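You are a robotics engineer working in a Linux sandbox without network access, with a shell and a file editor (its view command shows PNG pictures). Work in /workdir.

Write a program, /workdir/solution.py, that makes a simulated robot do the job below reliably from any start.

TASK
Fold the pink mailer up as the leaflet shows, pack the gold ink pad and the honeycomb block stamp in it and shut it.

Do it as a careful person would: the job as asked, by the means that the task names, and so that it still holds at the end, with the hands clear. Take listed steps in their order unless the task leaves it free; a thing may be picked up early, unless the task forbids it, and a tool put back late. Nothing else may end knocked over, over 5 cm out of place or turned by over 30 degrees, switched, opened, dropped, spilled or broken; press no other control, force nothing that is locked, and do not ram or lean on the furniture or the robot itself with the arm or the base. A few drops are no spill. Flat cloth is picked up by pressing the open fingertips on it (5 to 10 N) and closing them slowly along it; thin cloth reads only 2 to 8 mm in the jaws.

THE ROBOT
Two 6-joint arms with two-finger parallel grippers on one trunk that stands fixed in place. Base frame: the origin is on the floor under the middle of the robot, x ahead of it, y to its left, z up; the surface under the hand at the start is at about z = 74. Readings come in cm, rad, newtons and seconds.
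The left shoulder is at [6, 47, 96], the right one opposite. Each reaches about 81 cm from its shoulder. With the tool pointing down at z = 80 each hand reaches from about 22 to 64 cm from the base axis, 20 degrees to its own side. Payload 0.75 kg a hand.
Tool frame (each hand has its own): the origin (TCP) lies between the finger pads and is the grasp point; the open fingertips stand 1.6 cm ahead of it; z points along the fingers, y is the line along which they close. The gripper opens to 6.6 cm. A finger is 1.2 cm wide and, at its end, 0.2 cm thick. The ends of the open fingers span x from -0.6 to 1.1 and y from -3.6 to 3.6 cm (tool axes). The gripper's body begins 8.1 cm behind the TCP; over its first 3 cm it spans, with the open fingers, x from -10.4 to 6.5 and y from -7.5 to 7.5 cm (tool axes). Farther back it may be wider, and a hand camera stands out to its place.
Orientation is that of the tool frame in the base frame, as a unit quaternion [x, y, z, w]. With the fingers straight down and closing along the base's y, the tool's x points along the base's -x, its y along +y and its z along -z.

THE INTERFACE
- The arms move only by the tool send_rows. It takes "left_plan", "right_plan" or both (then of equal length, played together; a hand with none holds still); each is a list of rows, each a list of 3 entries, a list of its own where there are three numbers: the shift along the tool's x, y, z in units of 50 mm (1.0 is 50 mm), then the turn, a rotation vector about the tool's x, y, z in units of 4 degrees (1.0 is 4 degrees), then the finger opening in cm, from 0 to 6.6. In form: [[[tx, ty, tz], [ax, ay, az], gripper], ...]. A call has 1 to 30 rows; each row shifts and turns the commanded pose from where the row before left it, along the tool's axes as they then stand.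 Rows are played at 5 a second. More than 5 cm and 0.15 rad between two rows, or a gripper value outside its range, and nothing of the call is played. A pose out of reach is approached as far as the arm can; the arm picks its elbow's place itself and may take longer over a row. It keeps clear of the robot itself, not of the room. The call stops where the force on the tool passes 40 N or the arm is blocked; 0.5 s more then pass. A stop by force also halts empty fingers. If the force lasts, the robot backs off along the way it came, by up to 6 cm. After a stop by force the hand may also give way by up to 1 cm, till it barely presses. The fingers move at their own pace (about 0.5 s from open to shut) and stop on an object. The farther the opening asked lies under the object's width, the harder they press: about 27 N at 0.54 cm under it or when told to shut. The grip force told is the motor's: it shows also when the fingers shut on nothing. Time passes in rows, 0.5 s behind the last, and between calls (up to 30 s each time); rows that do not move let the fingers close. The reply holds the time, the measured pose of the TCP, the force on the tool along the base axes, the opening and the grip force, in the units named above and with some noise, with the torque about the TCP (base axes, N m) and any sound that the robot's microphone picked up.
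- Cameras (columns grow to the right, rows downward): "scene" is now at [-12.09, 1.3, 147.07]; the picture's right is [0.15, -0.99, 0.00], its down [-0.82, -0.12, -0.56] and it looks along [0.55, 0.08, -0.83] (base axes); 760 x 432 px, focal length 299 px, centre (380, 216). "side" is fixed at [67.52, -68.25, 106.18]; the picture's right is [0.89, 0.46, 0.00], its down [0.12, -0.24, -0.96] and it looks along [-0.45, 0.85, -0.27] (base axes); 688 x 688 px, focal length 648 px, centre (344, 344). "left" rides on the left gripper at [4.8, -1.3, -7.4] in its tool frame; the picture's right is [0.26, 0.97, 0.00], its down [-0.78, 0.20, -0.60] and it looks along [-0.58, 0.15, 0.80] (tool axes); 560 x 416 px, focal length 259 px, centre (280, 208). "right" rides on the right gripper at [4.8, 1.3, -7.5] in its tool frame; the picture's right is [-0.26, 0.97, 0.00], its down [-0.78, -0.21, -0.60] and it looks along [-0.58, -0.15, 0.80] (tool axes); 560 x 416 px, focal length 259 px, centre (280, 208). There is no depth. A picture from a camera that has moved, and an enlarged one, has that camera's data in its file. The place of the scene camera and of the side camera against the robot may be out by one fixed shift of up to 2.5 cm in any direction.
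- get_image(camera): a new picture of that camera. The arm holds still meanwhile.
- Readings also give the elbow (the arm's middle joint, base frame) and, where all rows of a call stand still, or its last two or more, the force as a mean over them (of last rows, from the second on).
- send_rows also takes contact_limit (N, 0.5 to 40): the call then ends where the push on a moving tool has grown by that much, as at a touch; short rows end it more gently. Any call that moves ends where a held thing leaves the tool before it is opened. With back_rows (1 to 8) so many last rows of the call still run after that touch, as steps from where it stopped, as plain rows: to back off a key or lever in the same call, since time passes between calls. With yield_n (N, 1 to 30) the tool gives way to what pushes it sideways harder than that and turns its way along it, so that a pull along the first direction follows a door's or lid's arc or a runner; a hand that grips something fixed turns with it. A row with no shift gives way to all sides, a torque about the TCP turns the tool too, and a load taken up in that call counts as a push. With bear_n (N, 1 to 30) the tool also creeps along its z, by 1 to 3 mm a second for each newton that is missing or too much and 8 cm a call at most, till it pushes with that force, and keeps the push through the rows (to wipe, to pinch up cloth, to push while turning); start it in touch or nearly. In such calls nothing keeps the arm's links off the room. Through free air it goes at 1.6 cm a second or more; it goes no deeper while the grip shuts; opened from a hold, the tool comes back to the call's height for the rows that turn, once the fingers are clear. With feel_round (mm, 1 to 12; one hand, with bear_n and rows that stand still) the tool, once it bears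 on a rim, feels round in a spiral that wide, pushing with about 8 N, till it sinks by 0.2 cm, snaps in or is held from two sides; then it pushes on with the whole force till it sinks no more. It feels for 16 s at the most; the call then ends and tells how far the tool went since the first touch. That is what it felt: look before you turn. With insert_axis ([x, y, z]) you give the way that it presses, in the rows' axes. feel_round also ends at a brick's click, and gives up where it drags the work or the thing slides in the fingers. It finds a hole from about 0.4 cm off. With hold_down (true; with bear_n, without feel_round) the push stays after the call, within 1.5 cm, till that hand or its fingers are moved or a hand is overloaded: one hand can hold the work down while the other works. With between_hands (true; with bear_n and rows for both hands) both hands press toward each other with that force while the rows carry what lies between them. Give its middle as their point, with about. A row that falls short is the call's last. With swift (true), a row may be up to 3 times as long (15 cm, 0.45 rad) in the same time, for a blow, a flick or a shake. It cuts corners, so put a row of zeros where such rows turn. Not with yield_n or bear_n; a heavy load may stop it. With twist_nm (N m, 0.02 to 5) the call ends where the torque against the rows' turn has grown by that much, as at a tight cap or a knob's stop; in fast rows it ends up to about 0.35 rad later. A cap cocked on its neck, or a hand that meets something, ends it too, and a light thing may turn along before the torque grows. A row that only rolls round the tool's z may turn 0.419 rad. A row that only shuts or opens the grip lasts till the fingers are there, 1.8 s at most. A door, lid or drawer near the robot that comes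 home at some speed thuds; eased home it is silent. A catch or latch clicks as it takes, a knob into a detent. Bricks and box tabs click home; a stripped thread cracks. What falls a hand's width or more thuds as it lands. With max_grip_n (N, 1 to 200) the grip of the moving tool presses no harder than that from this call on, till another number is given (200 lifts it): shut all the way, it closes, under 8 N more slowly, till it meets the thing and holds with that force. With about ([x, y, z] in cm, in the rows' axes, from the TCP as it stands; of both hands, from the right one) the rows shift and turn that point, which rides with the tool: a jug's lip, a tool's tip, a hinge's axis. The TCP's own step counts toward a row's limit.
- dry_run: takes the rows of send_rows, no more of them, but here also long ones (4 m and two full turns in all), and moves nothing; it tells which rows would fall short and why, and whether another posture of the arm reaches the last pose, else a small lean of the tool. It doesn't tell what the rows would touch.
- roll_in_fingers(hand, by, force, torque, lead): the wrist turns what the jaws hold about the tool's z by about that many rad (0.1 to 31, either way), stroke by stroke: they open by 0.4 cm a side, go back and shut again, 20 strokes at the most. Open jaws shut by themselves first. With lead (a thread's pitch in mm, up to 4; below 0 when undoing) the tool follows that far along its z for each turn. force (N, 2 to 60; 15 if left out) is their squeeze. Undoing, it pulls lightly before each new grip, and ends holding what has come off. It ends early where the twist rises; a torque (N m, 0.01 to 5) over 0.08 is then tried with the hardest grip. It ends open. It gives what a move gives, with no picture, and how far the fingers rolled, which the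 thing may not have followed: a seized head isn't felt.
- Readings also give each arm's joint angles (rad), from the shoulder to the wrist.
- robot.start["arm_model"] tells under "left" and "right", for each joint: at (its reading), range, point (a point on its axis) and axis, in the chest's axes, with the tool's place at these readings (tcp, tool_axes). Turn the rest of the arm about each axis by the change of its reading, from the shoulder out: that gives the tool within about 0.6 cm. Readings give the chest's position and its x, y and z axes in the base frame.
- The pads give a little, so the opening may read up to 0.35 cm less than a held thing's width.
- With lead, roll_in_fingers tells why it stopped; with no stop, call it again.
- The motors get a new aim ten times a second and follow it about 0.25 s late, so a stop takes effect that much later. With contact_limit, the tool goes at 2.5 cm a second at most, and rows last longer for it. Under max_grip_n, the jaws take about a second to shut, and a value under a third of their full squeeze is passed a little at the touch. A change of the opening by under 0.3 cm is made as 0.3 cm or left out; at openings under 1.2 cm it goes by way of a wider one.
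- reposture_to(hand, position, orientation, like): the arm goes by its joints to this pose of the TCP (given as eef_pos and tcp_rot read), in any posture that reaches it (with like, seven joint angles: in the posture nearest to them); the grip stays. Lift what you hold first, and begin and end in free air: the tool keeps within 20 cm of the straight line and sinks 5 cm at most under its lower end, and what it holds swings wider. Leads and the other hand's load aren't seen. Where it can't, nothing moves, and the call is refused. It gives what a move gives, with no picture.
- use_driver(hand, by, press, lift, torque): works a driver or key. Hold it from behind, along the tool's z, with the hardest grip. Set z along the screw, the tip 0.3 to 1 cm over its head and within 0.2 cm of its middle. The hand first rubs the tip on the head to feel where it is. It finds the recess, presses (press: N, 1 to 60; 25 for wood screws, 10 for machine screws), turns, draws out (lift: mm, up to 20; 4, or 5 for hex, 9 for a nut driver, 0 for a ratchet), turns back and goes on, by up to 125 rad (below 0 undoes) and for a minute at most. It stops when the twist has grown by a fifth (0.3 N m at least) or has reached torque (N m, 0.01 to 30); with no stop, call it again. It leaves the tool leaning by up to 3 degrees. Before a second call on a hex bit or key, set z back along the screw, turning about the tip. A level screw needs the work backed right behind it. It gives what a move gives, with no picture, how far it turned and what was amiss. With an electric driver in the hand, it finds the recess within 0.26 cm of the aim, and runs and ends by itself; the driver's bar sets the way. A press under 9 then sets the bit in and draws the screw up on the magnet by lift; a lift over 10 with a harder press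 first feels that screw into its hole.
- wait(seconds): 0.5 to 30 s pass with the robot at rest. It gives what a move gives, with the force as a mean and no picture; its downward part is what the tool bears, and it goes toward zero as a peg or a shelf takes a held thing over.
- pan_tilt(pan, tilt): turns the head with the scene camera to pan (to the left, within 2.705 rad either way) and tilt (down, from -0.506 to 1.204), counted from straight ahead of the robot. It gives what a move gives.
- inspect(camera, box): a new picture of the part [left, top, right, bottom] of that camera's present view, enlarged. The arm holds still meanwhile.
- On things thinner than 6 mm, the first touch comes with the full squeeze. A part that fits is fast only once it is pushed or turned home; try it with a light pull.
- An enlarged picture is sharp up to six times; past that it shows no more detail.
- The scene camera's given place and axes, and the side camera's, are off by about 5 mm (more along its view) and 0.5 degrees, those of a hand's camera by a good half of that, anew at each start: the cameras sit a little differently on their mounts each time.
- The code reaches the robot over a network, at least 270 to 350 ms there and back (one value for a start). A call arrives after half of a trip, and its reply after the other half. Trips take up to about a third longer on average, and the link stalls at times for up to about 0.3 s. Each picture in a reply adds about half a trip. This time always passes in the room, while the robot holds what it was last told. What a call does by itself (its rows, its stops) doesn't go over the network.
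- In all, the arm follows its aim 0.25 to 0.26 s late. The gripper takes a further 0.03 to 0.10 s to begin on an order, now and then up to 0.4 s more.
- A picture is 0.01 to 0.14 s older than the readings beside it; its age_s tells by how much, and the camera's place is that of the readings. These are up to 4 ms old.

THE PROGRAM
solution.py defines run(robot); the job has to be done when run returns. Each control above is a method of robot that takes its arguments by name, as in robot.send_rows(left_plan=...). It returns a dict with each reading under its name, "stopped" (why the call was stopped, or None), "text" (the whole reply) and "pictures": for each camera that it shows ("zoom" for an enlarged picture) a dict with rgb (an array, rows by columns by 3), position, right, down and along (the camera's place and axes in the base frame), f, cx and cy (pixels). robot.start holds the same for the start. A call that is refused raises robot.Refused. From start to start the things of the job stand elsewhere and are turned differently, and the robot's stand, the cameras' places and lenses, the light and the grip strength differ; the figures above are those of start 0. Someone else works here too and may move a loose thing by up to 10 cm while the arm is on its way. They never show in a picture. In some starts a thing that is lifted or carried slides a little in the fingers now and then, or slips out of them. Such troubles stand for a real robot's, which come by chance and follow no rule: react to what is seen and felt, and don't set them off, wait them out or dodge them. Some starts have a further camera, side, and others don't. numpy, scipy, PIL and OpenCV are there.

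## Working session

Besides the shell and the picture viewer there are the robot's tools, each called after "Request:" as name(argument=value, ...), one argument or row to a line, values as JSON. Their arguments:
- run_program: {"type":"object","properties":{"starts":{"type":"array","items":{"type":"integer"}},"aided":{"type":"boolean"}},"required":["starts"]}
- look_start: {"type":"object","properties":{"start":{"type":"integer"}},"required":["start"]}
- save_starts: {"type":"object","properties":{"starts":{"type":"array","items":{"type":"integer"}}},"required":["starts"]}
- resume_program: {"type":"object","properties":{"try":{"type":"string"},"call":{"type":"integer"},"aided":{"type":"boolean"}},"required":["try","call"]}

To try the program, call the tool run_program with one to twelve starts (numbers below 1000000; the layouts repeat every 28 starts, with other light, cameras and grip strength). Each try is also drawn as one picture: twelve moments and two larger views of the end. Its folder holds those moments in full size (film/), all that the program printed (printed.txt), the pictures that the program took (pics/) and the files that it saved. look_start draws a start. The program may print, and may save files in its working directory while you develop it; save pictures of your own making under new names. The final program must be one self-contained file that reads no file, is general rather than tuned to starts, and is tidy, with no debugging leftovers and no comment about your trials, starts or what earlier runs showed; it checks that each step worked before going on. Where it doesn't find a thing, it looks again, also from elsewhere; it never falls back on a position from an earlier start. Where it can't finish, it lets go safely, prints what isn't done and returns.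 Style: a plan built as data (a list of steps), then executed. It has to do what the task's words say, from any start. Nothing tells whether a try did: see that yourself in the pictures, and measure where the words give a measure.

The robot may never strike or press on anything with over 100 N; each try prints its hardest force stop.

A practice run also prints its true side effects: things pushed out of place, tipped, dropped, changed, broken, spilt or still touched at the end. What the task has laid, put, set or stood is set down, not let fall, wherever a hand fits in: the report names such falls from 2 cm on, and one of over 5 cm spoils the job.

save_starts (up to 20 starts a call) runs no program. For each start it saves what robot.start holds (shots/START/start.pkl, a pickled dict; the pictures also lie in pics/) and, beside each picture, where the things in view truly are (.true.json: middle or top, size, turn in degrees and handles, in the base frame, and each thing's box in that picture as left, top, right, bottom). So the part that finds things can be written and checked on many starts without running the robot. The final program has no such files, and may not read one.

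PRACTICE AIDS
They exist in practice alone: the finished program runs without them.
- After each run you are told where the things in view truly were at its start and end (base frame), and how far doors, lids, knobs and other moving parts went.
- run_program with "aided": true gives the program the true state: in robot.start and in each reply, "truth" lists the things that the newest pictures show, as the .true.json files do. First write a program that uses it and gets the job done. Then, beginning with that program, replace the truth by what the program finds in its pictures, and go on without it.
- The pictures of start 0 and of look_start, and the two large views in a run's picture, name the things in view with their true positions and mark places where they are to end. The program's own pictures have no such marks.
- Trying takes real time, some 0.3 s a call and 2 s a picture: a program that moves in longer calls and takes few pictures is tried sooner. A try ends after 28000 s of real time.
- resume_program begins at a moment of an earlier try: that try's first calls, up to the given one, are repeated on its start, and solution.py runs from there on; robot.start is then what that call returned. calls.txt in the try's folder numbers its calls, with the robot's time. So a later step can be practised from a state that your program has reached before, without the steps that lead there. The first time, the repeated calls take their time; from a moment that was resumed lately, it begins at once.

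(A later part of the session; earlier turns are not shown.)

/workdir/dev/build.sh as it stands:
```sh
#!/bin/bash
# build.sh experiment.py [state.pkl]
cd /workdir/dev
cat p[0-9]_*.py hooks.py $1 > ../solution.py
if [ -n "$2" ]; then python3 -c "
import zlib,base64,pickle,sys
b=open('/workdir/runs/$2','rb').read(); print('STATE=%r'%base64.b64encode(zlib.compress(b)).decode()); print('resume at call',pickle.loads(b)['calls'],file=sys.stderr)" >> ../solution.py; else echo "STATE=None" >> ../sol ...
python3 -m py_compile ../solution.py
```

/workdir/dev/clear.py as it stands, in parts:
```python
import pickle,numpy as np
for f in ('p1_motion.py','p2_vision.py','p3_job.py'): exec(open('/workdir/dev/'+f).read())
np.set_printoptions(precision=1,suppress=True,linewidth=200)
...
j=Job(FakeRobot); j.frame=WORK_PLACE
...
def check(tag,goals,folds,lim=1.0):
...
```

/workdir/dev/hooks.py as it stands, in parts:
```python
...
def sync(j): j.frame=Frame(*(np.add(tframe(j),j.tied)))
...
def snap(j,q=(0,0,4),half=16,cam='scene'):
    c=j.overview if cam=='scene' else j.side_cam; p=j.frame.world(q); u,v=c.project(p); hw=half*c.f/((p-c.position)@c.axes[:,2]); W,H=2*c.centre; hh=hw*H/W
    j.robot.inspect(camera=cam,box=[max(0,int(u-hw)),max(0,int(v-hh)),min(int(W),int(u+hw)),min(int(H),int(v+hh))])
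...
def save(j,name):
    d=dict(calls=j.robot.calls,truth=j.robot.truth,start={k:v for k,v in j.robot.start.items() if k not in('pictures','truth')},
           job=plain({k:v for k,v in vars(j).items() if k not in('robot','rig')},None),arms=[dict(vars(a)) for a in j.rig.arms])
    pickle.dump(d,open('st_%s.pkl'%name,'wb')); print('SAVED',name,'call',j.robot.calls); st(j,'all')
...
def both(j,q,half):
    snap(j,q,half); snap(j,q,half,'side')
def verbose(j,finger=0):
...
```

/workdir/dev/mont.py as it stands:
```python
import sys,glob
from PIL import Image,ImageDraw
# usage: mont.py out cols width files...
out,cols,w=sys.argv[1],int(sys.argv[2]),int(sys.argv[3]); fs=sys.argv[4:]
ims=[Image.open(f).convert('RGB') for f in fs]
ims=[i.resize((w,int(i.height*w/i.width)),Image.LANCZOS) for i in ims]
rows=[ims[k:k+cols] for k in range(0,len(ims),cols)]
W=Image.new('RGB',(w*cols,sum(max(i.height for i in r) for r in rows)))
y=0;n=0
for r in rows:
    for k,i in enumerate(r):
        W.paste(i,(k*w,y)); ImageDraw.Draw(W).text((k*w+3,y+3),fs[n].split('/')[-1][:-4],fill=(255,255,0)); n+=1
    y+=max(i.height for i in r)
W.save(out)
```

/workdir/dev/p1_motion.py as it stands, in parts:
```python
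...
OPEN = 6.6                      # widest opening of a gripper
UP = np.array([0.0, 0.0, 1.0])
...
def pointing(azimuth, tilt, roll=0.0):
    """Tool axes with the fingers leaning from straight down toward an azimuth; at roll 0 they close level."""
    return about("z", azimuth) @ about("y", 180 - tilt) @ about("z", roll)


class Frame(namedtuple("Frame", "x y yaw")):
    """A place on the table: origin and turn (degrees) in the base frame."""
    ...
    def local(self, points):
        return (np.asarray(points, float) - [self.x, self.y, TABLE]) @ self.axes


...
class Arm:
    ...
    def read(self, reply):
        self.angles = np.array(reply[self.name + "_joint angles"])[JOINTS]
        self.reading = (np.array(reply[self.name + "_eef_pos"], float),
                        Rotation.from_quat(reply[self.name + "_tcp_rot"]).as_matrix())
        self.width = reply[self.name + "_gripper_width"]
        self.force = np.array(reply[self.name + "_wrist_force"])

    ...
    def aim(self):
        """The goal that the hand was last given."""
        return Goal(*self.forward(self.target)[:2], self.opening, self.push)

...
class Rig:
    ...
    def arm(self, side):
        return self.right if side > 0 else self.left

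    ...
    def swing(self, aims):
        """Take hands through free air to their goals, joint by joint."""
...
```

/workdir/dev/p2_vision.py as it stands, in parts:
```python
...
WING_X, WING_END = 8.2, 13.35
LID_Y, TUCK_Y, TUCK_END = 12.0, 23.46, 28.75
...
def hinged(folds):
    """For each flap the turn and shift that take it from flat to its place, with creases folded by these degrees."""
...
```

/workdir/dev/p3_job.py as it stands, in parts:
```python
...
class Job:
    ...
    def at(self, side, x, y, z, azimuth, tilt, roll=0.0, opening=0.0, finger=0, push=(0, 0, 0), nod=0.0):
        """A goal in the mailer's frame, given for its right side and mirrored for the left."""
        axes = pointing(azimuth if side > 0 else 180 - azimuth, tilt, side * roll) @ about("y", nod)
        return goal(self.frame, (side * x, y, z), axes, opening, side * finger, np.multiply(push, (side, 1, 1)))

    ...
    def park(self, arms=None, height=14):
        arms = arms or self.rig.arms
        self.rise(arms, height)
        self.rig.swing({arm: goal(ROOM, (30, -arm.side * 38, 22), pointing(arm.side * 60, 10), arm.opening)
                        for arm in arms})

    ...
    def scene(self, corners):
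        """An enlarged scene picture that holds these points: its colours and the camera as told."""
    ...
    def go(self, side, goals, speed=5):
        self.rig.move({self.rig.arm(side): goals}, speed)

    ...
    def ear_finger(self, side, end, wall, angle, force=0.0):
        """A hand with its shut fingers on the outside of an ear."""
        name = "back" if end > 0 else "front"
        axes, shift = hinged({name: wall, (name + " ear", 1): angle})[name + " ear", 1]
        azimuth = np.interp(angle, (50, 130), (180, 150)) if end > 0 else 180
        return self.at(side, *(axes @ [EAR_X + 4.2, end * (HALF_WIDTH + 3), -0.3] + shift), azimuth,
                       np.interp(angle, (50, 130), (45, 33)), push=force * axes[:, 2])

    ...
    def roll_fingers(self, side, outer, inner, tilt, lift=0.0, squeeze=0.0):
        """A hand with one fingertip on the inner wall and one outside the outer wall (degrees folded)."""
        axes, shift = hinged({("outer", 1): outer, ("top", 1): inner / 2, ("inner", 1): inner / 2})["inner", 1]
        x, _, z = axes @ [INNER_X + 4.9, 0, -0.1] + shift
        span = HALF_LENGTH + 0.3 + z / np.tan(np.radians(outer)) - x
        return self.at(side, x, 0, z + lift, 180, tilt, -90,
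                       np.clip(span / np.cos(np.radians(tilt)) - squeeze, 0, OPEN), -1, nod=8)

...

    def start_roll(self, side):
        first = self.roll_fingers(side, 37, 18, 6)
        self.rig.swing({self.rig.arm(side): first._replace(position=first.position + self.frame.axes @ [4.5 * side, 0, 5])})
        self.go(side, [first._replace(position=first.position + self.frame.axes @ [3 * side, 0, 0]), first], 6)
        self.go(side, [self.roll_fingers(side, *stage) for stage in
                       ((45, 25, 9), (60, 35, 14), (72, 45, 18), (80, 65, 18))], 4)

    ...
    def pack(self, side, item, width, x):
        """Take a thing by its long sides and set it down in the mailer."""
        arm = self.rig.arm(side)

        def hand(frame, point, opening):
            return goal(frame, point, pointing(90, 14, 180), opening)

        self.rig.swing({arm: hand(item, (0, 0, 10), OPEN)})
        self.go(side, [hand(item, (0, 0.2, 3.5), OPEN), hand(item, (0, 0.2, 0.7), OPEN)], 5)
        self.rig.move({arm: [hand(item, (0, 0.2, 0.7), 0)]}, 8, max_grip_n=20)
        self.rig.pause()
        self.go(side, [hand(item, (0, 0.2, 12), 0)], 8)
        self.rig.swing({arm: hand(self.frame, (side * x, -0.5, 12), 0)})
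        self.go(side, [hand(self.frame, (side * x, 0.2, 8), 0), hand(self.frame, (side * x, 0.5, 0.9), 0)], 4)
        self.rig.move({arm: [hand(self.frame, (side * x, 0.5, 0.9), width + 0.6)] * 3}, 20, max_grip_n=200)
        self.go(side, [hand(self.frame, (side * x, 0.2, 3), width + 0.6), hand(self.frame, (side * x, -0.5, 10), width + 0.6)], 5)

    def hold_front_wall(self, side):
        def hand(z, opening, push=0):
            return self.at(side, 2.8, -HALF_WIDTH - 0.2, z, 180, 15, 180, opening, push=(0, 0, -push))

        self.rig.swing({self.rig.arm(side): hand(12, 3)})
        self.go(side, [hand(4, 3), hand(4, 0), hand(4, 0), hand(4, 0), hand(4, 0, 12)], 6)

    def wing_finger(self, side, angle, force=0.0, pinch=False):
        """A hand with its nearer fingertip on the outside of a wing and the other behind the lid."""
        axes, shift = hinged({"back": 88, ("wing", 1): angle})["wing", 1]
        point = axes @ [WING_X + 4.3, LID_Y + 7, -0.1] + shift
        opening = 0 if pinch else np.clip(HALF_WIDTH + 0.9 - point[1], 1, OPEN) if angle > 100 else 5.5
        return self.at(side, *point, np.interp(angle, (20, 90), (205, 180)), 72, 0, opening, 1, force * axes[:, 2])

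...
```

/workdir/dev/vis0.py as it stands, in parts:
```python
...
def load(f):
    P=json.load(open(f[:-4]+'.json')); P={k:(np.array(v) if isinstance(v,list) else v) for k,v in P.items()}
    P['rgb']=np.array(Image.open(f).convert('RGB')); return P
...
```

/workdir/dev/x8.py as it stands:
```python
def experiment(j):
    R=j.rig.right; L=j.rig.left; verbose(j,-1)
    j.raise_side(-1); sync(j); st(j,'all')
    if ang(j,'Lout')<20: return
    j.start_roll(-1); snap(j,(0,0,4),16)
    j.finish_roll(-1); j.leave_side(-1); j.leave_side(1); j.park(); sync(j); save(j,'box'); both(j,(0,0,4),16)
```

Request:
resume_program(
  try="038_start3",
  call=298,
  aided=true,
)

```text
start 3: the program ran to its end; ended at 553 s after 18 calls; force stops 0; side effects: parcel right side is still touched; parcel right inner is still touched; picture: runs/040_start3/film.png
truly, at the start (base frame, cm): pink mailer middle [29.5, 0.7, 74.1], turned -120.0 degrees; gold ink pad middle [39.5, 32.0, 74.9], turned 152.0 degrees; pink mailer inside top [29.8, 0.5, 74.3], turned -120.0 degrees; honeycomb block stamp middle [36.8, -35.5, 74.9], turned -96.0 degrees; pink mailer right lid wing middle [39.8, -17.2, 74.1], turned to 0.0 degrees (shut 90.0, open 0.0); pink mailer right back ear middle [31.4, -13.8, 74.1], turned to 0.0 degrees (shut 90.0, open 0.0); pink mailer lid middle [44.9, -8.1, 74.1], turned to -0.0 degrees (shut 90.0, open 0.0); pink mailer left front ear middle [27.6, 15.2, 74.1], turned to -0.0 degrees (shut 90.0, open 0.0); pink mailer left outer wall middle [35.6, 11.5, 74.1], turned to -0.0 degrees (shut 90.0, open 0.0); pink mailer left wall top middle [37.3, 14.4, 74.1], turned to 0.0 degrees (shut 90.0, open 0.0); pink mailer back wall middle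 [37.3, -3.7, 74.1], turned to -0.0 degrees (shut 90.0, open 0.0); pink mailer left inner wall middle [39.0, 17.3, 74.1], turned to 0.0 degrees (shut 90.0, open 0.0); pink mailer tuck flap middle [52.2, -12.3, 74.1], turned to -0.0 degrees (shut 90.0, open 0.0); pink mailer right outer wall middle [23.3, -10.1, 74.1], turned to -0.0 degrees (shut 90.0, open 0.0); pink mailer right wall top middle [21.7, -13.0, 74.1], turned to 0.0 degrees (shut 90.0, open 0.0); pink mailer right inner wall middle [20.0, -15.9, 74.1], turned to 0.0 degrees (shut 90.0, open 0.0)
truly, at the end (base frame, cm): pink mailer middle [40.4, 0.4, 74.2], turned -94.0 degrees; gold ink pad middle [39.5, 32.0, 74.9], turned 152.0 degrees; pink mailer inside top [40.8, 0.4, 74.3], turned -94.0 degrees; honeycomb block stamp middle [36.8, -35.5, 74.9], turned -96.0 degrees; pink mailer right inner wall middle [39.9, -8.3, 77.3], turned to 97.6 degrees (shut 90.0, open 0.0); pink mailer right outer wall middle [39.8, -9.0, 77.2], turned to 89.6 degrees (shut 90.0, open 0.0); pink mailer right wall top middle [39.8, -8.6, 80.3], turned to 82.8 degrees (shut 90.0, open 0.0); pink mailer right back ear middle [43.2, -8.8, 77.2], turned to 89.5 degrees (shut 90.0, open 0.0); pink mailer right lid wing middle [46.2, -10.5, 86.1], turned to 0.7 degrees (shut 90.0, open 0.0); pink mailer back wall middle [46.4, 0.0, 77.2], turned to 87.3 degrees (shut 90.0, open 0.0); pink mailer front wall middle [34.4, 0.8, 77.2], turned to 87.5 degrees (shut 90.0, open 0.0); pink mailer left lid wing middle [47.5, 10.4, 86.1], turned to 0.0 degrees (shut 90.0, open 0.0); pink mailer lid middle [46.9, -0.1, 86.0], turned to 0.0 degrees (shut 90.0, open 0.0); pink mailer left inner wall middle [41.6, 18.7, 76.4], turned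 to 1.5 degrees (shut 90.0, open 0.0); pink mailer left wall top middle [41.4, 16.1, 74.4], turned to 37.1 degrees (shut 90.0, open 0.0); pink mailer left front ear middle [37.4, 10.6, 77.2], turned to 65.9 degrees (shut 90.0, open 0.0)
truly, parts that move: pink mailer right lid wing turns from 90 (shut) to 0 (open) degrees: 0 at the start, 0 to 0.8 on the way, 0.7 at the end; pink mailer right back ear turns from 90 (shut) to 0 (open) degrees: 0 at the start, 0 to 90 on the way, 89.5 at the end; pink mailer lid turns from 90 (shut) to 0 (open) degrees: -0 at the start, -0 to -0 on the way, 0 at the end; pink mailer left front ear turns from 90 (shut) to 0 (open) degrees: -0 at the start, -0 to 65.9 on the way, 65.9 at the end; pink mailer left outer wall turns from 90 (shut) to 0 (open) degrees: -0 at the start, -0.9 to 10.6 on the way, -0.3 at the end; pink mailer left wall top turns from 90 (shut) to 0 (open) degrees: 0 at the start, 0 to 54.2 on the way, 37.1 at the end; pink mailer back wall turns from 90 (shut) to 0 (open) degrees: -0 at the start, -0 to 87.3 on the way, 87.3 at the end; pink mailer left inner wall turns from 90 (shut) to 0 (open) degrees: 0 at the start, 0 to 14.6 on the way, 1.5 at the end
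302 pry | B=87 F=87 Lbe=60 Lfe=66 Rbe=90 Rfe?=90 Rin=100 Rout=90 Rtop=80 | 40.3 0.3 74.1 -93 t0 l[-22.6  -0.3   0.1] e[ 0.3 -0.3  0.3] F[-6 -8 10] w5.06
304 pry |  | 40.3 0.3 74.1 -93 t0 l[-22.5  -0.2   0. ] e[-1.4 -0.1  0.3] F[-18 -18  21] w5.23
306 pry |  | 40.3 0.3 74.1 -93 t0 l[-21.9  -0.1   0.1] e[-0.8 -0.  -0.8] F[-3  4 -5] w5.11
308 pry | Lin=15 Lout=11 Ltop=54 | 40.4 0.3 74.3 -93 t1 l[-16.6  -0.2   7.7] e[-0.3 -0.2 -0.9] F[-1  2 -6] w5.06
310 pry | Lin=2 Lout=-1 Ltop=23 | 40.4 0.3 74.2 -93 t0 l[-23.8  -0.5   8. ] e[ 0.2 -0.5 -0.6] F[ 4  7 -3] w5.04
312 raise_side |  | 40.4 0.3 74.2 -93 t0 l[-19.2  -0.2   0.8] e[ 0.5 -0.2  0.1] F[-2 -6  3] w5.04
314 raise_side | Rin=98 Rtop=83 | 40.4 0.4 74.2 -94 t0 l[-6.7 -0.3  9.1] e[ 0.2 -0.3 -0.3] F[-6 -6  1] w5.04
316 raise_side | Ltop=37 | 40.4 0.4 74.2 -94 t0 l[-21.3  -0.4  13. ] e[ 0.1 -0.3 -0.5] F[ 3  8 -2] w5.04
316 all | B=87 F=88 Lbe?=61 Lfe=66 Lin=2 Lwing=0 Lout?=0 Ltop=37 lid=0 Rbe=90 Rfe?=90 Rin=98 Rwing=1 Rout=90 Rtop=83 tuck?=0 | 40.4 0.4 74.2 -94 t0
```

```bash
cd /workdir/dev
cat > c2.py <<'E'
exec(open('clear.py').read())
j.frame=Frame(40.4,.3,-93)
B={'back':88,'front':87,('back ear',-1):60,('front ear',-1):66}
for s in (1,): B.update({('outer',s):90,('top',s):80,('inner',s):100,('back ear',s):90,('front ear',s):90})
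H=j.roll_fingers(1,90,182,0,1,1)
for e,n in ((1,'back ear'),(-1,'front ear')):
  for a in (40,60,90,120,150,165,175): check('%s %d'%(n,a),{-1:j.ear_finger(-1,e,88,a),1:H},{**B,(n,-1):max(a,60)},.4)
E
python3 c2.py
```

```text
back ear 40 | L q=[  26   40   98   68   45 -120], R q=[  51   42   81   -8   52 -121], f-1/back earR 0.3, f-1/front earR 0.3, f-1/topR 0.2, f-1/innerR -0.1, f+1/back earR THRU, f+1/front earR THRU, f+1/outerR THRU, f+1/topR THRU, f+1/innerR -0.1, hands 14.3
back ear 60 | L q=[  29   38  101   71   39 -118], f-1/back earL -0.1, f+1/back earL -0.1, R q=[  51   42   81   -8   52 -121], f-1/back earR 0.3, f-1/front earR 0.3, f-1/topR 0.2, f-1/innerR -0.1, f+1/back earR THRU, f+1/front earR THRU, f+1/outerR THRU, f+1/topR THRU, f+1/innerR -0.1, hands 12.8
back ear 90 | L q=[  35   35  105   71   27 -105], f-1/back earL -0.1, f+1/back earL -0.1, R q=[  51   42   81   -8   52 -121], f-1/back earR 0.3, f-1/front earR 0.3, f-1/topR 0.2, f-1/innerR -0.1, f+1/back earR THRU, f+1/front earR THRU, f+1/outerR THRU, f+1/topR THRU, f+1/innerR -0.1, hands 9.5
back ear 120 | L q=[ 41  36 101  52  18 -72], f-1/back earL -0.1, f+1/back earL -0.1, rail/wingL -0.1, R q=[  51   42   81   -8   52 -121], f-1/back earR 0.3, f-1/front earR 0.3, f-1/topR 0.2, f-1/innerR -0.1, f+1/back earR THRU, f+1/front earR THRU, f+1/outerR THRU, f+1/topR THRU, f+1/innerR -0.1, hands 6.5
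back ear 150 | L q=[ 43  38  95  35  19 -51], f-1/back earL -0.1, f+1/back earL -0.1, rail/wingL THRU, dummy/lid -0.0, dummy/tuck THRU, R q=[  51   42   81   -8   52 -121], f-1/back earR 0.3, f-1/front earR 0.3, f-1/topR 0.2, f-1/innerR -0.1, f+1/back earR THRU, f+1/front earR THRU, f+1/outerR THRU, f+1/topR THRU, f+1/innerR -0.1, hands 5.5
back ear 165 | L q=[ 43  40  92  33  20 -49], f-1/back earL -0.0, f+1/lid 0.2, f+1/back earL -0.1, rail/wingL THRU, dummy/lid -0.1, dummy/tuck THRU, R q=[  51   42   81   -8   52 -121], f-1/back earR 0.3, f-1/front earR 0.3, f-1/topR 0.2, f-1/innerR -0.1, f+1/back earR THRU, f+1/front earR THRU, f+1/outerR THRU, f+1/topR THRU, f+1/innerR -0.1, hands 5.3
back ear 175 | L q=[ 43  41  90  32  21 -48], f-1/back earL 0.0, f+1/back -0.1, f+1/lid THRU, f+1/back earL -0.1, f+1/wingL -0.1, rail/wingL THRU, dummy/lid THRU, dummy/tuck THRU, wrist/wingL 0.1, R q=[  51   42   81   -8   52 -121], f-1/back earR 0.3, f-1/front earR 0.3, f-1/topR 0.2, f-1/innerR -0.1, f+1/back earR THRU, f+1/front earR THRU, f+1/outerR THRU, f+1/topR THRU, f+1/innerR -0.1, hands 5.0
front ear 40 | L q=[  30   33  115   81   39 -132], R q=[  51   42   81   -8   52 -121], f-1/back earR 0.3, f-1/front earR 0.3, f-1/topR 0.2, f-1/innerR -0.1, f+1/back earR THRU, f+1/front earR THRU, f+1/outerR THRU, f+1/topR THRU, f+1/innerR -0.1, hands 14.4
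front ear 60 | L q=[  31   34  111   76   38 -126], f-1/front earL -0.1, f+1/front earL -0.1, R q=[  51   42   81   -8   52 -121], f-1/back earR 0.3, f-1/front earR 0.3, f-1/topR 0.2, f-1/innerR -0.1, f+1/back earR THRU, f+1/front earR THRU, f+1/outerR THRU, f+1/topR THRU, f+1/innerR -0.1, hands 13.0
front ear 90 | L q=[  35   35  105   66   36 -112], f-1/front earL -0.1, f+1/front earL -0.1, R q=[  51   42   81   -8   52 -121], f-1/back earR 0.3, f-1/front earR 0.3, f-1/topR 0.2, f-1/innerR -0.1, f+1/back earR THRU, f+1/front earR THRU, f+1/outerR THRU, f+1/topR THRU, f+1/innerR -0.1, hands 10.0
front ear 120 | L q=[ 39  36 101  55  34 -98], f-1/front earL -0.1, f+1/front earL -0.1, R q=[  51   42   81   -8   52 -121], f-1/back earR 0.3, f-1/front earR 0.3, f-1/topR 0.2, f-1/innerR -0.1, f+1/back earR THRU, f+1/front earR THRU, f+1/outerR THRU, f+1/topR THRU, f+1/innerR -0.1, hands 7.0
front ear 150 | L q=[ 43  36 100  52  32 -92], f-1/front earL -0.1, f+1/front earL 0.1, R q=[  51   42   81   -8   52 -121], f-1/back earR 0.3, f-1/front earR 0.3, f-1/topR 0.2, f-1/innerR -0.1, f+1/back earR THRU, f+1/front earR THRU, f+1/outerR THRU, f+1/topR THRU, f+1/innerR -0.1, hands 5.6
front ear 165 | L q=[ 44  35 101  52  31 -92], f-1/front -0.1, f-1/front earL -0.1, f+1/front earL 0.2, R q=[  51   42   81   -8   52 -121], f-1/back earR 0.3, f-1/front earR 0.3, f-1/topR 0.2, f-1/innerR -0.1, f+1/back earR THRU, f+1/front earR THRU, f+1/outerR THRU, f+1/topR THRU, f+1/innerR -0.1, hands 5.4
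front ear 175 | L q=[ 45  35 103  53  30 -92], f-1/front THRU, f-1/front earL THRU, f+1/front earL 0.3, R q=[  51   42   81   -8   52 -121], f-1/back earR 0.3, f-1/front earR 0.3, f-1/topR 0.2, f-1/innerR -0.1, f+1/back earR THRU, f+1/front earR THRU, f+1/outerR THRU, f+1/topR THRU, f+1/innerR -0.1, hands 5.4
```

```bash
cd /workdir/dev; python3 - <<'E'
s=open('p3_job.py').read()
s=s.replace('''    def start_roll(self, side):''','''    def spread_ears(self):
        """Push the open left hand through between the left ears, so that they stay out of their side wall's way."""
        def hand(x, z, force=0):
            return self.at(-1, x, 0, z, 180, 62, 0, OPEN, push=(-force, 0, 0))

        self.go(-1, [hand(15, 9), hand(14, 3)], 7)
        self.go(-1, [hand(11, 3, 2), hand(7, 3, 6), hand(3.8, 3, 6)], 4)
        self.go(-1, [hand(8, 3), hand(14, 4), hand(16, 12)], 7)

    def start_roll(self, side):''')
open('p3_job.py','w').write(s)
E
cat > c2.py <<'E'
exec(open('clear.py').read())
j.frame=Frame(40.4,.3,-93)
B={'back':88,'front':87,('back ear',-1):157,('front ear',-1):157}
for x,z in ((15,9),(14,3),(7,3),(3.8,3)): check('%s'%x,{-1:j.at(-1,x,0,z,180,62,0,OPEN)},B,.6)
E
python3 c2.py; sed -i 's/j.raise_side(-1); sync(j)/j.spread_ears(); j.raise_side(-1); sync(j)/' x8.py; ./build.sh x8.py 038_start3/st_right.pkl
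```

```text
15 | L q=[  19   33  113   86   58 -140]
14 | L q=[  21   43  110   92   57 -149]
7 | L q=[  30   46  103   97   52 -144], f+1/wingL 0.4
3.8 | L q=[  34   47   99   98   50 -141], f-1/front 0.4, f-1/front earL 0.1, f+1/back 0.3, f+1/lid 0.3, f+1/back earL -0.0, f+1/wingL 0.2, rail/wingL THRUresume at call 298
```

Request:
resume_program(
  try="038_start3",
  call=298,
  aided=true,
)

```text
start 3: the program ran to its end; ended at 606 s after 53 calls; force stops 0; side effects: none; picture: runs/041_start3/film.png
truly, at the start (base frame, cm): pink mailer middle [29.5, 0.7, 74.1], turned -120.0 degrees; gold ink pad middle [39.5, 32.0, 74.9], turned 152.0 degrees; pink mailer inside top [29.8, 0.5, 74.3], turned -120.0 degrees; honeycomb block stamp middle [36.8, -35.5, 74.9], turned -96.0 degrees; pink mailer right lid wing middle [39.8, -17.2, 74.1], turned to 0.0 degrees (shut 90.0, open 0.0); pink mailer right back ear middle [31.4, -13.8, 74.1], turned to 0.0 degrees (shut 90.0, open 0.0); pink mailer lid middle [44.9, -8.1, 74.1], turned to -0.0 degrees (shut 90.0, open 0.0); pink mailer left front ear middle [27.6, 15.2, 74.1], turned to -0.0 degrees (shut 90.0, open 0.0); pink mailer left outer wall middle [35.6, 11.5, 74.1], turned to -0.0 degrees (shut 90.0, open 0.0); pink mailer left wall top middle [37.3, 14.4, 74.1], turned to 0.0 degrees (shut 90.0, open 0.0); pink mailer back wall middle [37.3, -3.7, 74.1], turned to -0.0 degrees (shut 90.0, open 0.0); pink mailer left inner wall middle [39.0, 17.3, 74.1], turned to 0.0 degrees (shut 90.0, open 0.0); pink mailer tuck flap middle [52.2, -12.3, 74.1], turned to -0.0 degrees (shut 90.0, open 0.0); pink mailer right outer wall middle [23.3, -10.1, 74.1], turned to -0.0 degrees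 (shut 90.0, open 0.0); pink mailer right wall top middle [21.7, -13.0, 74.1], turned to 0.0 degrees (shut 90.0, open 0.0); pink mailer right inner wall middle [20.0, -15.9, 74.1], turned to 0.0 degrees (shut 90.0, open 0.0)
truly, at the end (base frame, cm): pink mailer middle [40.5, 0.3, 74.1], turned -94.0 degrees; gold ink pad middle [39.5, 32.0, 74.9], turned 152.0 degrees; pink mailer inside top [40.9, 0.2, 74.3], turned -94.0 degrees; honeycomb block stamp middle [36.8, -35.5, 74.9], turned -96.0 degrees; pink mailer right lid wing middle [45.8, -10.6, 86.1], turned to 0.7 degrees (shut 90.0, open 0.0); pink mailer left lid wing middle [47.4, 10.2, 86.1], turned to 0.9 degrees (shut 90.0, open 0.0); pink mailer left wall top middle [41.2, 9.2, 80.3], turned to 80.6 degrees (shut 90.0, open 0.0); pink mailer right wall top middle [39.8, -8.7, 80.3], turned to 80.8 degrees (shut 90.0, open 0.0); pink mailer left front ear middle [37.9, 9.5, 77.1], turned to 89.5 degrees (shut 90.0, open 0.0); pink mailer left outer wall middle [41.2, 9.6, 77.2], turned to 89.6 degrees (shut 90.0, open 0.0); pink mailer right outer wall middle [39.8, -9.1, 77.2], turned to 89.6 degrees (shut 90.0, open 0.0); pink mailer left inner wall middle [41.2, 8.9, 77.4], turned to 98.7 degrees (shut 90.0, open 0.0); pink mailer right inner wall middle [39.9, -8.4, 77.4], turned to 98.4 degrees (shut 90.0, open 0.0); pink mailer right back ear middle [43.2, -9.0, 77.1], turned to 89.5 degrees (shut 90.0, open 0.0); pink mailer left back ear middle [44.5, 9.0, 77.1], turned to 89.5 degrees (shut 90.0, open 0.0); napkin middle [58.0, 56.1, 76.7], its own corners [[47.9, 66.7, 78.5], [51.7, 53.0, 74.0], [67.2, 46.6, 74.8], [73.1, 54.7, 75.5]], 23% lying open
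truly, parts that move: pink mailer right lid wing turns from 90 (shut) to 0 (open) degrees: 0 at the start, 0 to 0.8 on the way, 0.7 at the end; pink mailer right back ear turns from 90 (shut) to 0 (open) degrees: 0 at the start, 0 to 90 on the way, 89.5 at the end; pink mailer lid turns from 90 (shut) to 0 (open) degrees: -0 at the start, -0 to 0.1 on the way, 0.1 at the end; pink mailer left front ear turns from 90 (shut) to 0 (open) degrees: -0 at the start, -0 to 154.3 on the way, 89.5 at the end; pink mailer left outer wall turns from 90 (shut) to 0 (open) degrees: -0 at the start, -0 to 90.4 on the way, 89.6 at the end; pink mailer left wall top turns from 90 (shut) to 0 (open) degrees: 0 at the start, 0 to 98.9 on the way, 80.6 at the end; pink mailer back wall turns from 90 (shut) to 0 (open) degrees: -0 at the start, -0 to 88.7 on the way, 88.7 at the end; pink mailer left inner wall turns from 90 (shut) to 0 (open) degrees: 0 at the start, 0 to 106.8 on the way, 98.7 at the end
-6  5] w6.58
304 spread_ears | Lbe=84 Lfe=86 | 40.4 0.4 74.1 -94 t0 l[-15.7   2.8  11.3] e[ 0.3 -0.5 -0.6] F[ 2  5 -5] w6.60
308 pry |  | 40.4 0.4 74.1 -94 t0 l[-22.6  -0.2   0. ] e[ 0.2 -0.1  0.3] F[-6 -8 14] w5.04
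310 pry |  | 40.4 0.4 74.1 -94 t0 l[-22.6  -0.2   0. ] e[-1.5 -0.   0.2] F[-17 -16  20] w5.16
312 pry |  | 40.4 0.4 74.1 -94 t0 l[-21.9   0.    0.3] e[-0.9  0.1 -0.7] F[-3  0 -5] w5.06
314 pry | Ltop=14 | 40.4 0.4 74.1 -94 t0 l[-15.9  -0.4   8.3] e[ 0.3 -0.3 -0.4] F[ 2  2 -4] w4.99
316 pry |  | 40.4 0.4 74.1 -94 t0 l[-23.9  -0.5   7.9] e[ 0.  -0.4 -0.7] F[ 3  6 -4] w4.99
318 raise_side | Lin=4 Lout=2 Ltop=18 | 40.4 0.4 74.1 -94 t0 l[-19.3  -0.1   0.8] e[ 0.4 -0.1  0.1] F[-3 -5  2] w5.02
320 raise_side | Lbe=90 Lfe=90 Lin=9 Lout=90 Ltop=33 | 40.4 0.4 74.2 -94 t0 l[-7.  -0.1  9.2] e[-0.1 -0.1 -0.2] F[-8 -7  2] w5.02
322 raise_side | Lin=3 Lout=44 Ltop=17 | 40.4 0.4 74.2 -94 t0 l[-21.4  -0.5  13.1] e[ 0.  -0.5 -0.5] F[ 4  8 -2] w4.99
322 all | B=87 F=88 Lbe?=90 Lfe?=90 Lin=3 Lwing=1 Lout=44 Ltop=17 lid=0 Rbe=90 Rfe?=90 Rin=99 Rwing=1 Rout=90 Rtop=81 tuck?=0 | 40.4 0.4 74.2 -94 t0 
326 start_roll | Lfe=86 | 40.4 0.4 74.1 -94 t0 l[-17.6  -0.3   8.2] e[ 0.1 -0.3  0. ] F[-5 -5  1] w2.81
328 start_roll | Lfe=90 Lin=10 Lout=90 Ltop=34 | 40.4 0.4 74.1 -94 t0 l[-6.2  0.1  9.8] e[0.  0.1 0. ] F[-7 -6  2] w5.35
331 finish_roll | Lin=60 Ltop=99 | 40.4 0.3 74.1 -94 t0 l[-7.2  0.4  3.4] e[-0.   0.4  0.8] F[ 0  2 10] w2.02
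333 seat_tabs | Lin=97 Ltop=75 | 40.5 0.3 74.1 -94 t0 l[-7.9  0.4  3.5] e[0.  0.4 1.1] F[-2  1 12] w1.27
335 seat_tabs | Lin=102 Ltop=79 | 40.5 0.3 74.1 -94 t0 l[-8.3  0.6  3. ] e[-0.2  0.6  0.8] F[-12  -8   9] w1.13
337 seat_tabs | Lin=107 Ltop=73 | 40.5 0.3 74.1 -94 t0 l[-8.2  0.5  3.1] e[-0.1  0.5  0.7] F[1 3 9] w0.91
  [339] heard: click, click
339 seat_tabs | Lin=100 Ltop=81 | 40.5 0.3 74.1 -94 t0 l[-8.3  0.6  2.9] e[-0.3  0.6  0.6] F[-14  -7   8] w1.13
341 seat_tabs |  | 40.5 0.2 74.1 -94 t0 l[-8.3  0.6  2.9] e[-0.2  0.6  0.5] F[2 5 6] w0.84
343 leave_side |  | 40.5 0.3 74.1 -94 t0 l[-7.6 -0.1 12.2] e[-0.2 -0.1 -0.8] F[ 0  0 -4] w3.05
345 leave_side |  | 40.5 0.3 74.1 -94 t0 r[ 7.4 -0.1 12.4] e[-0.  -0.1 -0.6] F[ 0  0 -4] w3.02
347 rise |  | 40.5 0.3 74.1 -94 t0 l[-7.6 -0.1 12.4] e[-0.2 -0.  -0.6] F[ 1  2 -3] w3.05 r[ 7.3 -0.  12.6] e[-0.1 -0.  -0.4] F[ 0  1 -3] w3.02
SAVED box call 349
349 all | B?=89 F?=89 Lbe=90 Lfe=90 Lin=99 Lwing=1 Lout=90 Ltop=81 lid?=0 Rbe=90 Rfe?=90 Rin=98 Rwing=1 Rout=90 Rtop=81 tuck?=0 | 40.5 0.3 74.1 -94 t0
```

```bash
cd /workdir; python3 dev/mont.py dev/m1.png 2 600 $(ls runs/041_start3/pics/*.png | tail -2); python3 - <<'E'
import json,glob
for s in (3,5):
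  for t in json.load(open(glob.glob('/workdir/shots/%d/pics/*scene.true.json'%s)[0])):
    if 'mailer ' not in t['name'] or 'inside' in t['name']: print(t)
E
```

```text
Traceback (most recent call last):
  File "<stdin>", line 4, in <module>
TypeError: string indices must be integers, not 'str'
```

View /workdir/dev/m1.png

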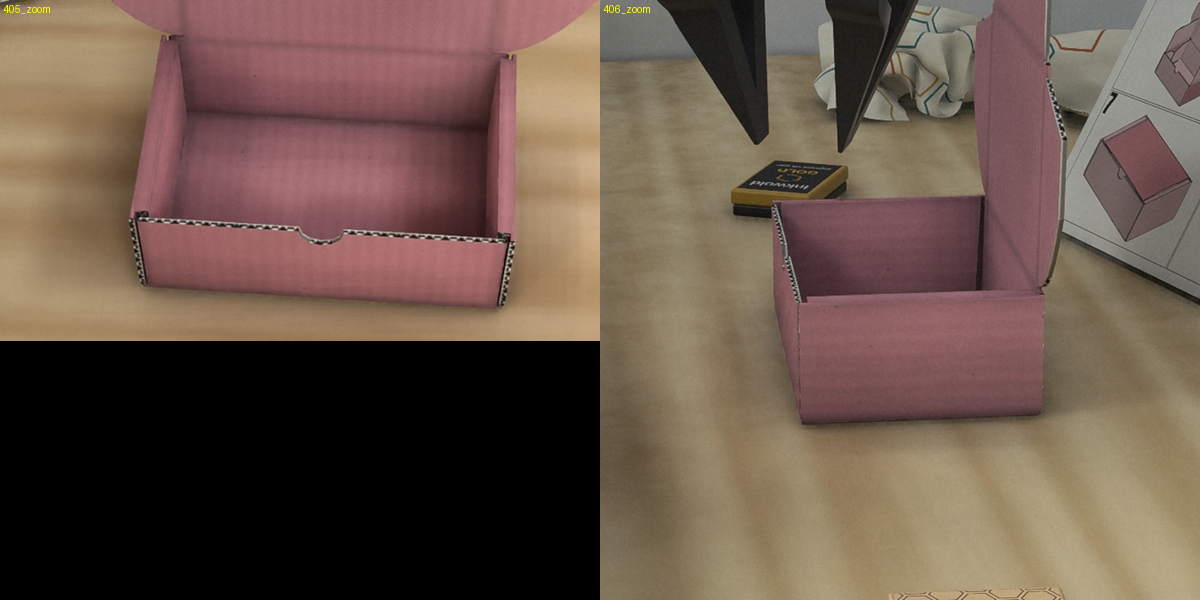

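View /workdir/shots/3/pics/000_scene.png

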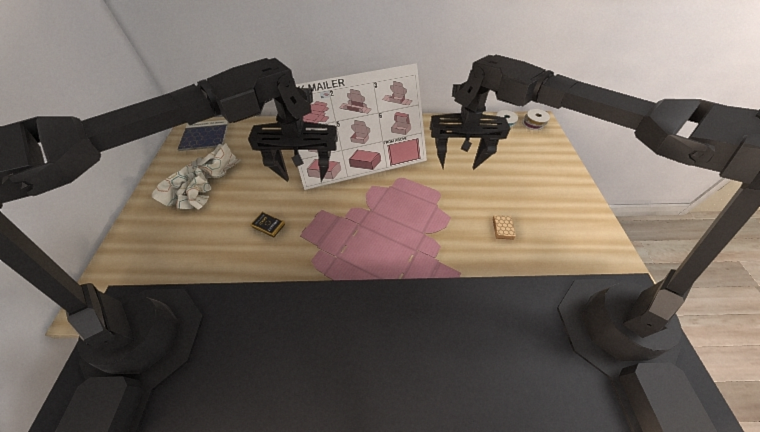

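```bash
cd /workdir/dev; python3 - <<'E'
s=open('p3_job.py').read()
a=s.index("    def wing_finger(")
s=s[:a]+'''    def wing_finger(self, side, angle, force=0.0):
        """A hand with its nearer fingertip on the outside of a wing and the other behind the lid."""
        axes, shift = hinged({"back": 89, ("wing", 1): angle})["wing", 1]
        point = axes @ [WING_X + 3.9, LID_Y + 5.8, -0.1] + shift + [0, np.interp(angle, (150, 180), (0, 0.35)), 0]
        opening = np.interp(angle, (90, 110, 135, 150, 180), (5.5, 4.4, 3.3, 2.4, 0))
        return self.at(side, *point, np.interp(angle, (20, 90), (205, 180)), 72, 0, opening, 1, force * axes[:, 2])

    def fold_wing(self, side):
        start = self.wing_finger(side, -25)
        outside = start._replace(position=start.position + self.frame.axes @ [5 * side, 0, 0])
        self.rig.swing({self.rig.arm(side): outside})
        self.go(side, [start], 6)
        for angles in ((0, 15, 30, 45), (60, 75, 90), (105, 120, 135), (150, 165)):
            self.go(side, [self.wing_finger(side, angle, min(1 + angle / 40, 4) * (angle < 130)) for angle in angles], 4)
        self.go(side, [self.wing_finger(side, 180)] * 4, 4)
        self.go(side, [self.wing_finger(side, angle) for angle in (160, 140, 120, 100, 80)], 5)
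        self.go(side, [self.at(side, 18, 2.5, 14, 180, 72, 0, 5.5, 1)], 8)
'''
open('p3_job.py','w').write(s)
E
cat >> hooks.py <<'E'
def titem(j,name):
    t=j.robot.truth[name]; return Frame(t['centre'][0],t['centre'][1],t['yaw']%180-180)
E
cat > x9.py <<'E'
def experiment(j):
    R=j.rig.right; L=j.rig.left; verbose(j,0)
    for s,n,w,x in ((-1,'gold ink pad',5.4,3.2),(1,'honeycomb block stamp',5.0,3.3)):
        j.pack(s,titem(j,n),w,x); j.park([j.rig.arm(s)]); t=j.robot.truth[n]; print(n,j.frame.local(t['centre']),t['yaw']-j.frame.yaw,t.get('tilt'))
    sync(j); save(j,'packed'); snap(j,(0,0,4),16); j.finger=1
    for s in (1,-1):
        j.hold_front_wall(-s); sync(j); j.fold_wing(s); j.go(-s,[j.rig.arm(-s).aim()._replace(opening=3,push=0*UP)]*3); j.park(); sync(j)
    save(j,'wings'); both(j,(0,3,10),22)
E
./build.sh x9.py 041_start3/st_box.pkl
```

```text
resume at call 349
```

Request:
resume_program(
  try="041_start3",
  call=349,
  aided=true,
)

```text
start 3: the program ran to its end; ended at 659 s after 34 calls; force stops 1, the hardest at 40 N; side effects: parcel stamp is still touched; picture: runs/042_start3/film.png
truly, at the start (base frame, cm): pink mailer middle [29.5, 0.7, 74.1], turned -120.0 degrees; gold ink pad middle [39.5, 32.0, 74.9], turned 152.0 degrees; pink mailer inside top [29.8, 0.5, 74.3], turned -120.0 degrees; honeycomb block stamp middle [36.8, -35.5, 74.9], turned -96.0 degrees; pink mailer right lid wing middle [39.8, -17.2, 74.1], turned to 0.0 degrees (shut 90.0, open 0.0); pink mailer right back ear middle [31.4, -13.8, 74.1], turned to 0.0 degrees (shut 90.0, open 0.0); pink mailer lid middle [44.9, -8.1, 74.1], turned to -0.0 degrees (shut 90.0, open 0.0); pink mailer left front ear middle [27.6, 15.2, 74.1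], turned to -0.0 degrees (shut 90.0, open 0.0); pink mailer left outer wall middle [35.6, 11.5, 74.1], turned to -0.0 degrees (shut 90.0, open 0.0); pink mailer left wall top middle [37.3, 14.4, 74.1], turned to 0.0 degrees (shut 90.0, open 0.0); pink mailer back wall middle [37.3, -3.7, 74.1], turned to -0.0 degrees (shut 90.0, open 0.0); pink mailer left inner wall middle [39.0, 17.3, 74.1], turned to 0.0 degrees (shut 90.0, open 0.0); pink mailer tuck flap middle [52.2, -12.3, 74.1], turned to -0.0 degrees (shut 90.0, open 0.0); pink mailer right outer wall middle [23.3, -10.1, 74.1], turned to -0.0 degrees (shut 90.0, open 0.0); pink mailer right wall top middle [21.7, -13.0, 74.1], turned to 0.0 degrees (shut 90.0, open 0.0); pink mailer right inner wall middle [20.0, -15.9, 74.1], turned to 0.0 degrees (shut 90.0, open 0.0)
truly, at the end (base frame, cm): pink mailer middle [41.5, 4.9, 74.1], turned -87.0 degrees; gold ink pad middle [42.3, 7.7, 75.2], turned 94.0 degrees; pink mailer inside top [41.9, 4.9, 74.3], turned -87.0 degrees; honeycomb block stamp middle [41.8, -1.9, 81.2], turned -95.0 degrees; pink mailer right wall top middle [42.1, -4.1, 80.2], turned to 93.9 degrees (shut 90.0, open 0.0); pink mailer right inner wall middle [42.0, -3.8, 77.2], turned to 86.4 degrees (shut 90.0, open 0.0); pink mailer right outer wall middle [42.1, -4.4, 77.2], turned to 89.6 degrees (shut 90.0, open 0.0); pink mailer right back ear middle [45.4, -3.9, 77.1], turned to 89.5 degrees (shut 90.0, open 0.0); pink mailer right lid wing middle [48.0, -5.2, 86.1], turned to 1.1 degrees (shut 90.0, open 0.0); pink mailer front wall middle [35.6, 4.6, 77.2], turned to 89.3 degrees (shut 90.0, open 0.0); pink mailer lid middle [47.5, 5.2, 86.0], turned to 1.1 degrees (shut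 90.0, open 0.0); pink mailer back wall middle [47.5, 5.2, 77.2], turned to 89.4 degrees (shut 90.0, open 0.0); pink mailer tuck flap middle [47.4, 5.2, 94.4], turned to -0.0 degrees (shut 90.0, open 0.0); pink mailer left wall top middle [41.0, 13.9, 80.3], turned to 80.6 degrees (shut 90.0, open 0.0); pink mailer left inner wall middle [41.1, 13.5, 77.4], turned to 98.6 degrees (shut 90.0, open 0.0); pink mailer left front ear middle [37.7, 13.7, 77.1], turned to 89.5 degrees (shut 90.0, open 0.0)
truly, parts that move: pink mailer right lid wing turns from 90 (shut) to 0 (open) degrees: 0 at the start, 0 to 1.1 on the way, 1.1 at the end; pink mailer right back ear turns from 90 (shut) to 0 (open) degrees: 0 at the start, 0 to 90 on the way, 89.5 at the end; pink mailer lid turns from 90 (shut) to 0 (open) degrees: -0 at the start, -0 to 1.1 on the way, 1.1 at the end; pink mailer left front ear turns from 90 (shut) to 0 (open) degrees: -0 at the start, -0 to 154.3 on the way, 89.5 at the end; pink mailer left outer wall turns from 90 (shut) to 0 (open) degrees: -0 at the start, -0 to 90.4 on the way, 89.6 at the end; pink mailer left wall top turns from 90 (shut) to 0 (open) degrees: 0 at the start, 0 to 98.9 on the way, 80.6 at the end; pink mailer back wall turns from 90 (shut) to 0 (open) degrees: -0 at the start, -0 to 89.4 on the way, 89.4 at the end; pink mailer left inner wall turns from 90 (shut) to 0 (open) degrees: 0 at the start, 0 to 106.8 on the way, 98.6 at the end
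353 pack | B=89 F=89 Lbe=90 Lfe=90 Lin=99 Lout=90 Ltop=81 Rbe?=90 Rfe?=90 Rin?=98 Rout?=90 Rtop=81 | 40.5 0.3 74.1 -94 t0 l[-31.2  -3.7   0.5] e[ 0.3 -0.3 -0.2] F[0 2 3] w6.60
355 pack |  | 40.5 0.3 74.1 -94 t0 l[-31.2  -3.8   0.4] e[ 0.3 -0.3 -0.3] F[ 0 -2  5] w5.30
358 pack |  | 40.5 0.3 74.1 -94 t0 l[-31.3  -3.8  11.5] e[ 0.3 -0.4 -0.5] F[ 1 -2 -5] w5.30
362 pack |  | 40.5 0.3 74.1 -94 t0 l[-3.2  0.4  0.8] e[-0.  -0.1 -0.1] F[-6 -7  6] w5.30
364 pack |  | 40.4 0.6 74.1 -96 t0 l[-3.2  0.4  0.9] e[ 0. -0. -0.] F[1 2 0] w6.00
366 pack |  | 40.4 0.7 74.1 -96 t0 l[-3.2 -0.8  9.3] e[-0.  -0.3 -0.7] F[ 1  1 -5] w6.00
368 rise |  | 40.4 0.7 74.1 -96 t0 l[-3.2 -0.8 11.4] e[ 0.  -0.3 -1. ] F[ 1  1 -4] w6.00
gold ink pad [-3.4   0.51  1.2 ] 179.52530909821257 0
374 pack |  | 40.4 0.7 74.1 -96 t0 r[35.6 -0.9  1. ] e[-0.5 -0.2  0.3] F[-2  1  2] w6.60
376 pack |  | 40.4 0.7 74.1 -96 t0 r[35.8 -1.   0.8] e[-0.3 -0.3  0.1] F[-1  0  5] w4.92
379 pack |  | 40.4 0.7 74.1 -96 t0 r[35.8 -0.9 11.9] e[-0.3 -0.2 -0.1] F[ 1  0 -5] w4.92
  [383] stopped in row 15 (right hand): the force on the tool passed its limit at 40 N (the readings are from after the stop); the commanded pose is now the measured one
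383 pack | Rin=86 Rtop=94 | 41.5 4.9 74.1 -87 t0 r[2.  1.2 6.6] e[0. 0. 0.] F[-6  2  0] w5.02
FAILED stopped in row 15 (right hand): the force on the tool passed its limit at 40 N (the readings are from after the stop); the commanded pose is now the measured one [('experiment', 948), ('pack', 817), ('go', 637), ('move', 940), ('move', 230), ('play', 204)]
```

```bash
cd /workdir; cat runs/042_start3/printed.txt | head -32| cut -c1-170
```

```text
353 pack | B=89 F=89 Lbe=90 Lfe=90 Lin=99 Lout=90 Ltop=81 Rbe?=90 Rfe?=90 Rin?=98 Rout?=90 Rtop=81 | 40.5 0.3 74.1 -94 t0 l[-31.2  -3.7   0.5] e[ 0.3 -0.3 -0.2] F[0 2 3] 
355 pack |  | 40.5 0.3 74.1 -94 t0 l[-31.2  -3.8   0.4] e[ 0.3 -0.3 -0.3] F[ 0 -2  5] w5.30
358 pack |  | 40.5 0.3 74.1 -94 t0 l[-31.3  -3.8  11.5] e[ 0.3 -0.4 -0.5] F[ 1 -2 -5] w5.30
362 pack |  | 40.5 0.3 74.1 -94 t0 l[-3.2  0.4  0.8] e[-0.  -0.1 -0.1] F[-6 -7  6] w5.30
364 pack |  | 40.4 0.6 74.1 -96 t0 l[-3.2  0.4  0.9] e[ 0. -0. -0.] F[1 2 0] w6.00
366 pack |  | 40.4 0.7 74.1 -96 t0 l[-3.2 -0.8  9.3] e[-0.  -0.3 -0.7] F[ 1  1 -5] w6.00
368 rise |  | 40.4 0.7 74.1 -96 t0 l[-3.2 -0.8 11.4] e[ 0.  -0.3 -1. ] F[ 1  1 -4] w6.00
gold ink pad [-3.4   0.51  1.2 ] 179.52530909821257 0
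374 pack |  | 40.4 0.7 74.1 -96 t0 r[35.6 -0.9  1. ] e[-0.5 -0.2  0.3] F[-2  1  2] w6.60
376 pack |  | 40.4 0.7 74.1 -96 t0 r[35.8 -1.   0.8] e[-0.3 -0.3  0.1] F[-1  0  5] w4.92
379 pack |  | 40.4 0.7 74.1 -96 t0 r[35.8 -0.9 11.9] e[-0.3 -0.2 -0.1] F[ 1  0 -5] w4.92
  [383] stopped in row 15 (right hand): the force on the tool passed its limit at 40 N (the readings are from after the stop); the commanded pose is now the measured one
383 pack | Rin=86 Rtop=94 | 41.5 4.9 74.1 -87 t0 r[2.  1.2 6.6] e[0. 0. 0.] F[-6  2  0] w5.02
FAILED stopped in row 15 (right hand): the force on the tool passed its limit at 40 N (the readings are from after the stop); the commanded pose is now the measured one [
```

```bash
cd /workdir/dev; python3 - <<'E'
s=open('p3_job.py').read()
s=s.replace('''        self.rig.swing({arm: hand(self.frame, (side * x, -0.5, 12), 0)})
        self.go(side, [hand(self.frame, (side * x, 0.2, 8), 0),''','''        self.rig.swing({arm: hand(self.frame, (side * 26, -3, 12), 0)})
        self.go(side, [hand(self.frame, (side * x, -1.5, 10), 0)], 10)
        self.go(side, [hand(self.frame, (side * x, 0, 8), 0),''')
s=s.replace('''hand(self.frame, (side * x, -0.5, 10), width + 0.6)], 5)''','''hand(self.frame, (side * x, -0.8, 9), width + 0.6)], 5)
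        self.go(side, [hand(self.frame, (side * 26, -3, 13), width + 0.6)], 12)''')
s=s.replace("pointing(90, 14, 180)","pointing(90, 17, 180)")
open('p3_job.py','w').write(s)
E
sed -i 's/5.4,3.2)/5.4,3.0)/' x9.py; ./build.sh x9.py 041_start3/st_box.pkl
```

```text
resume at call 349
```

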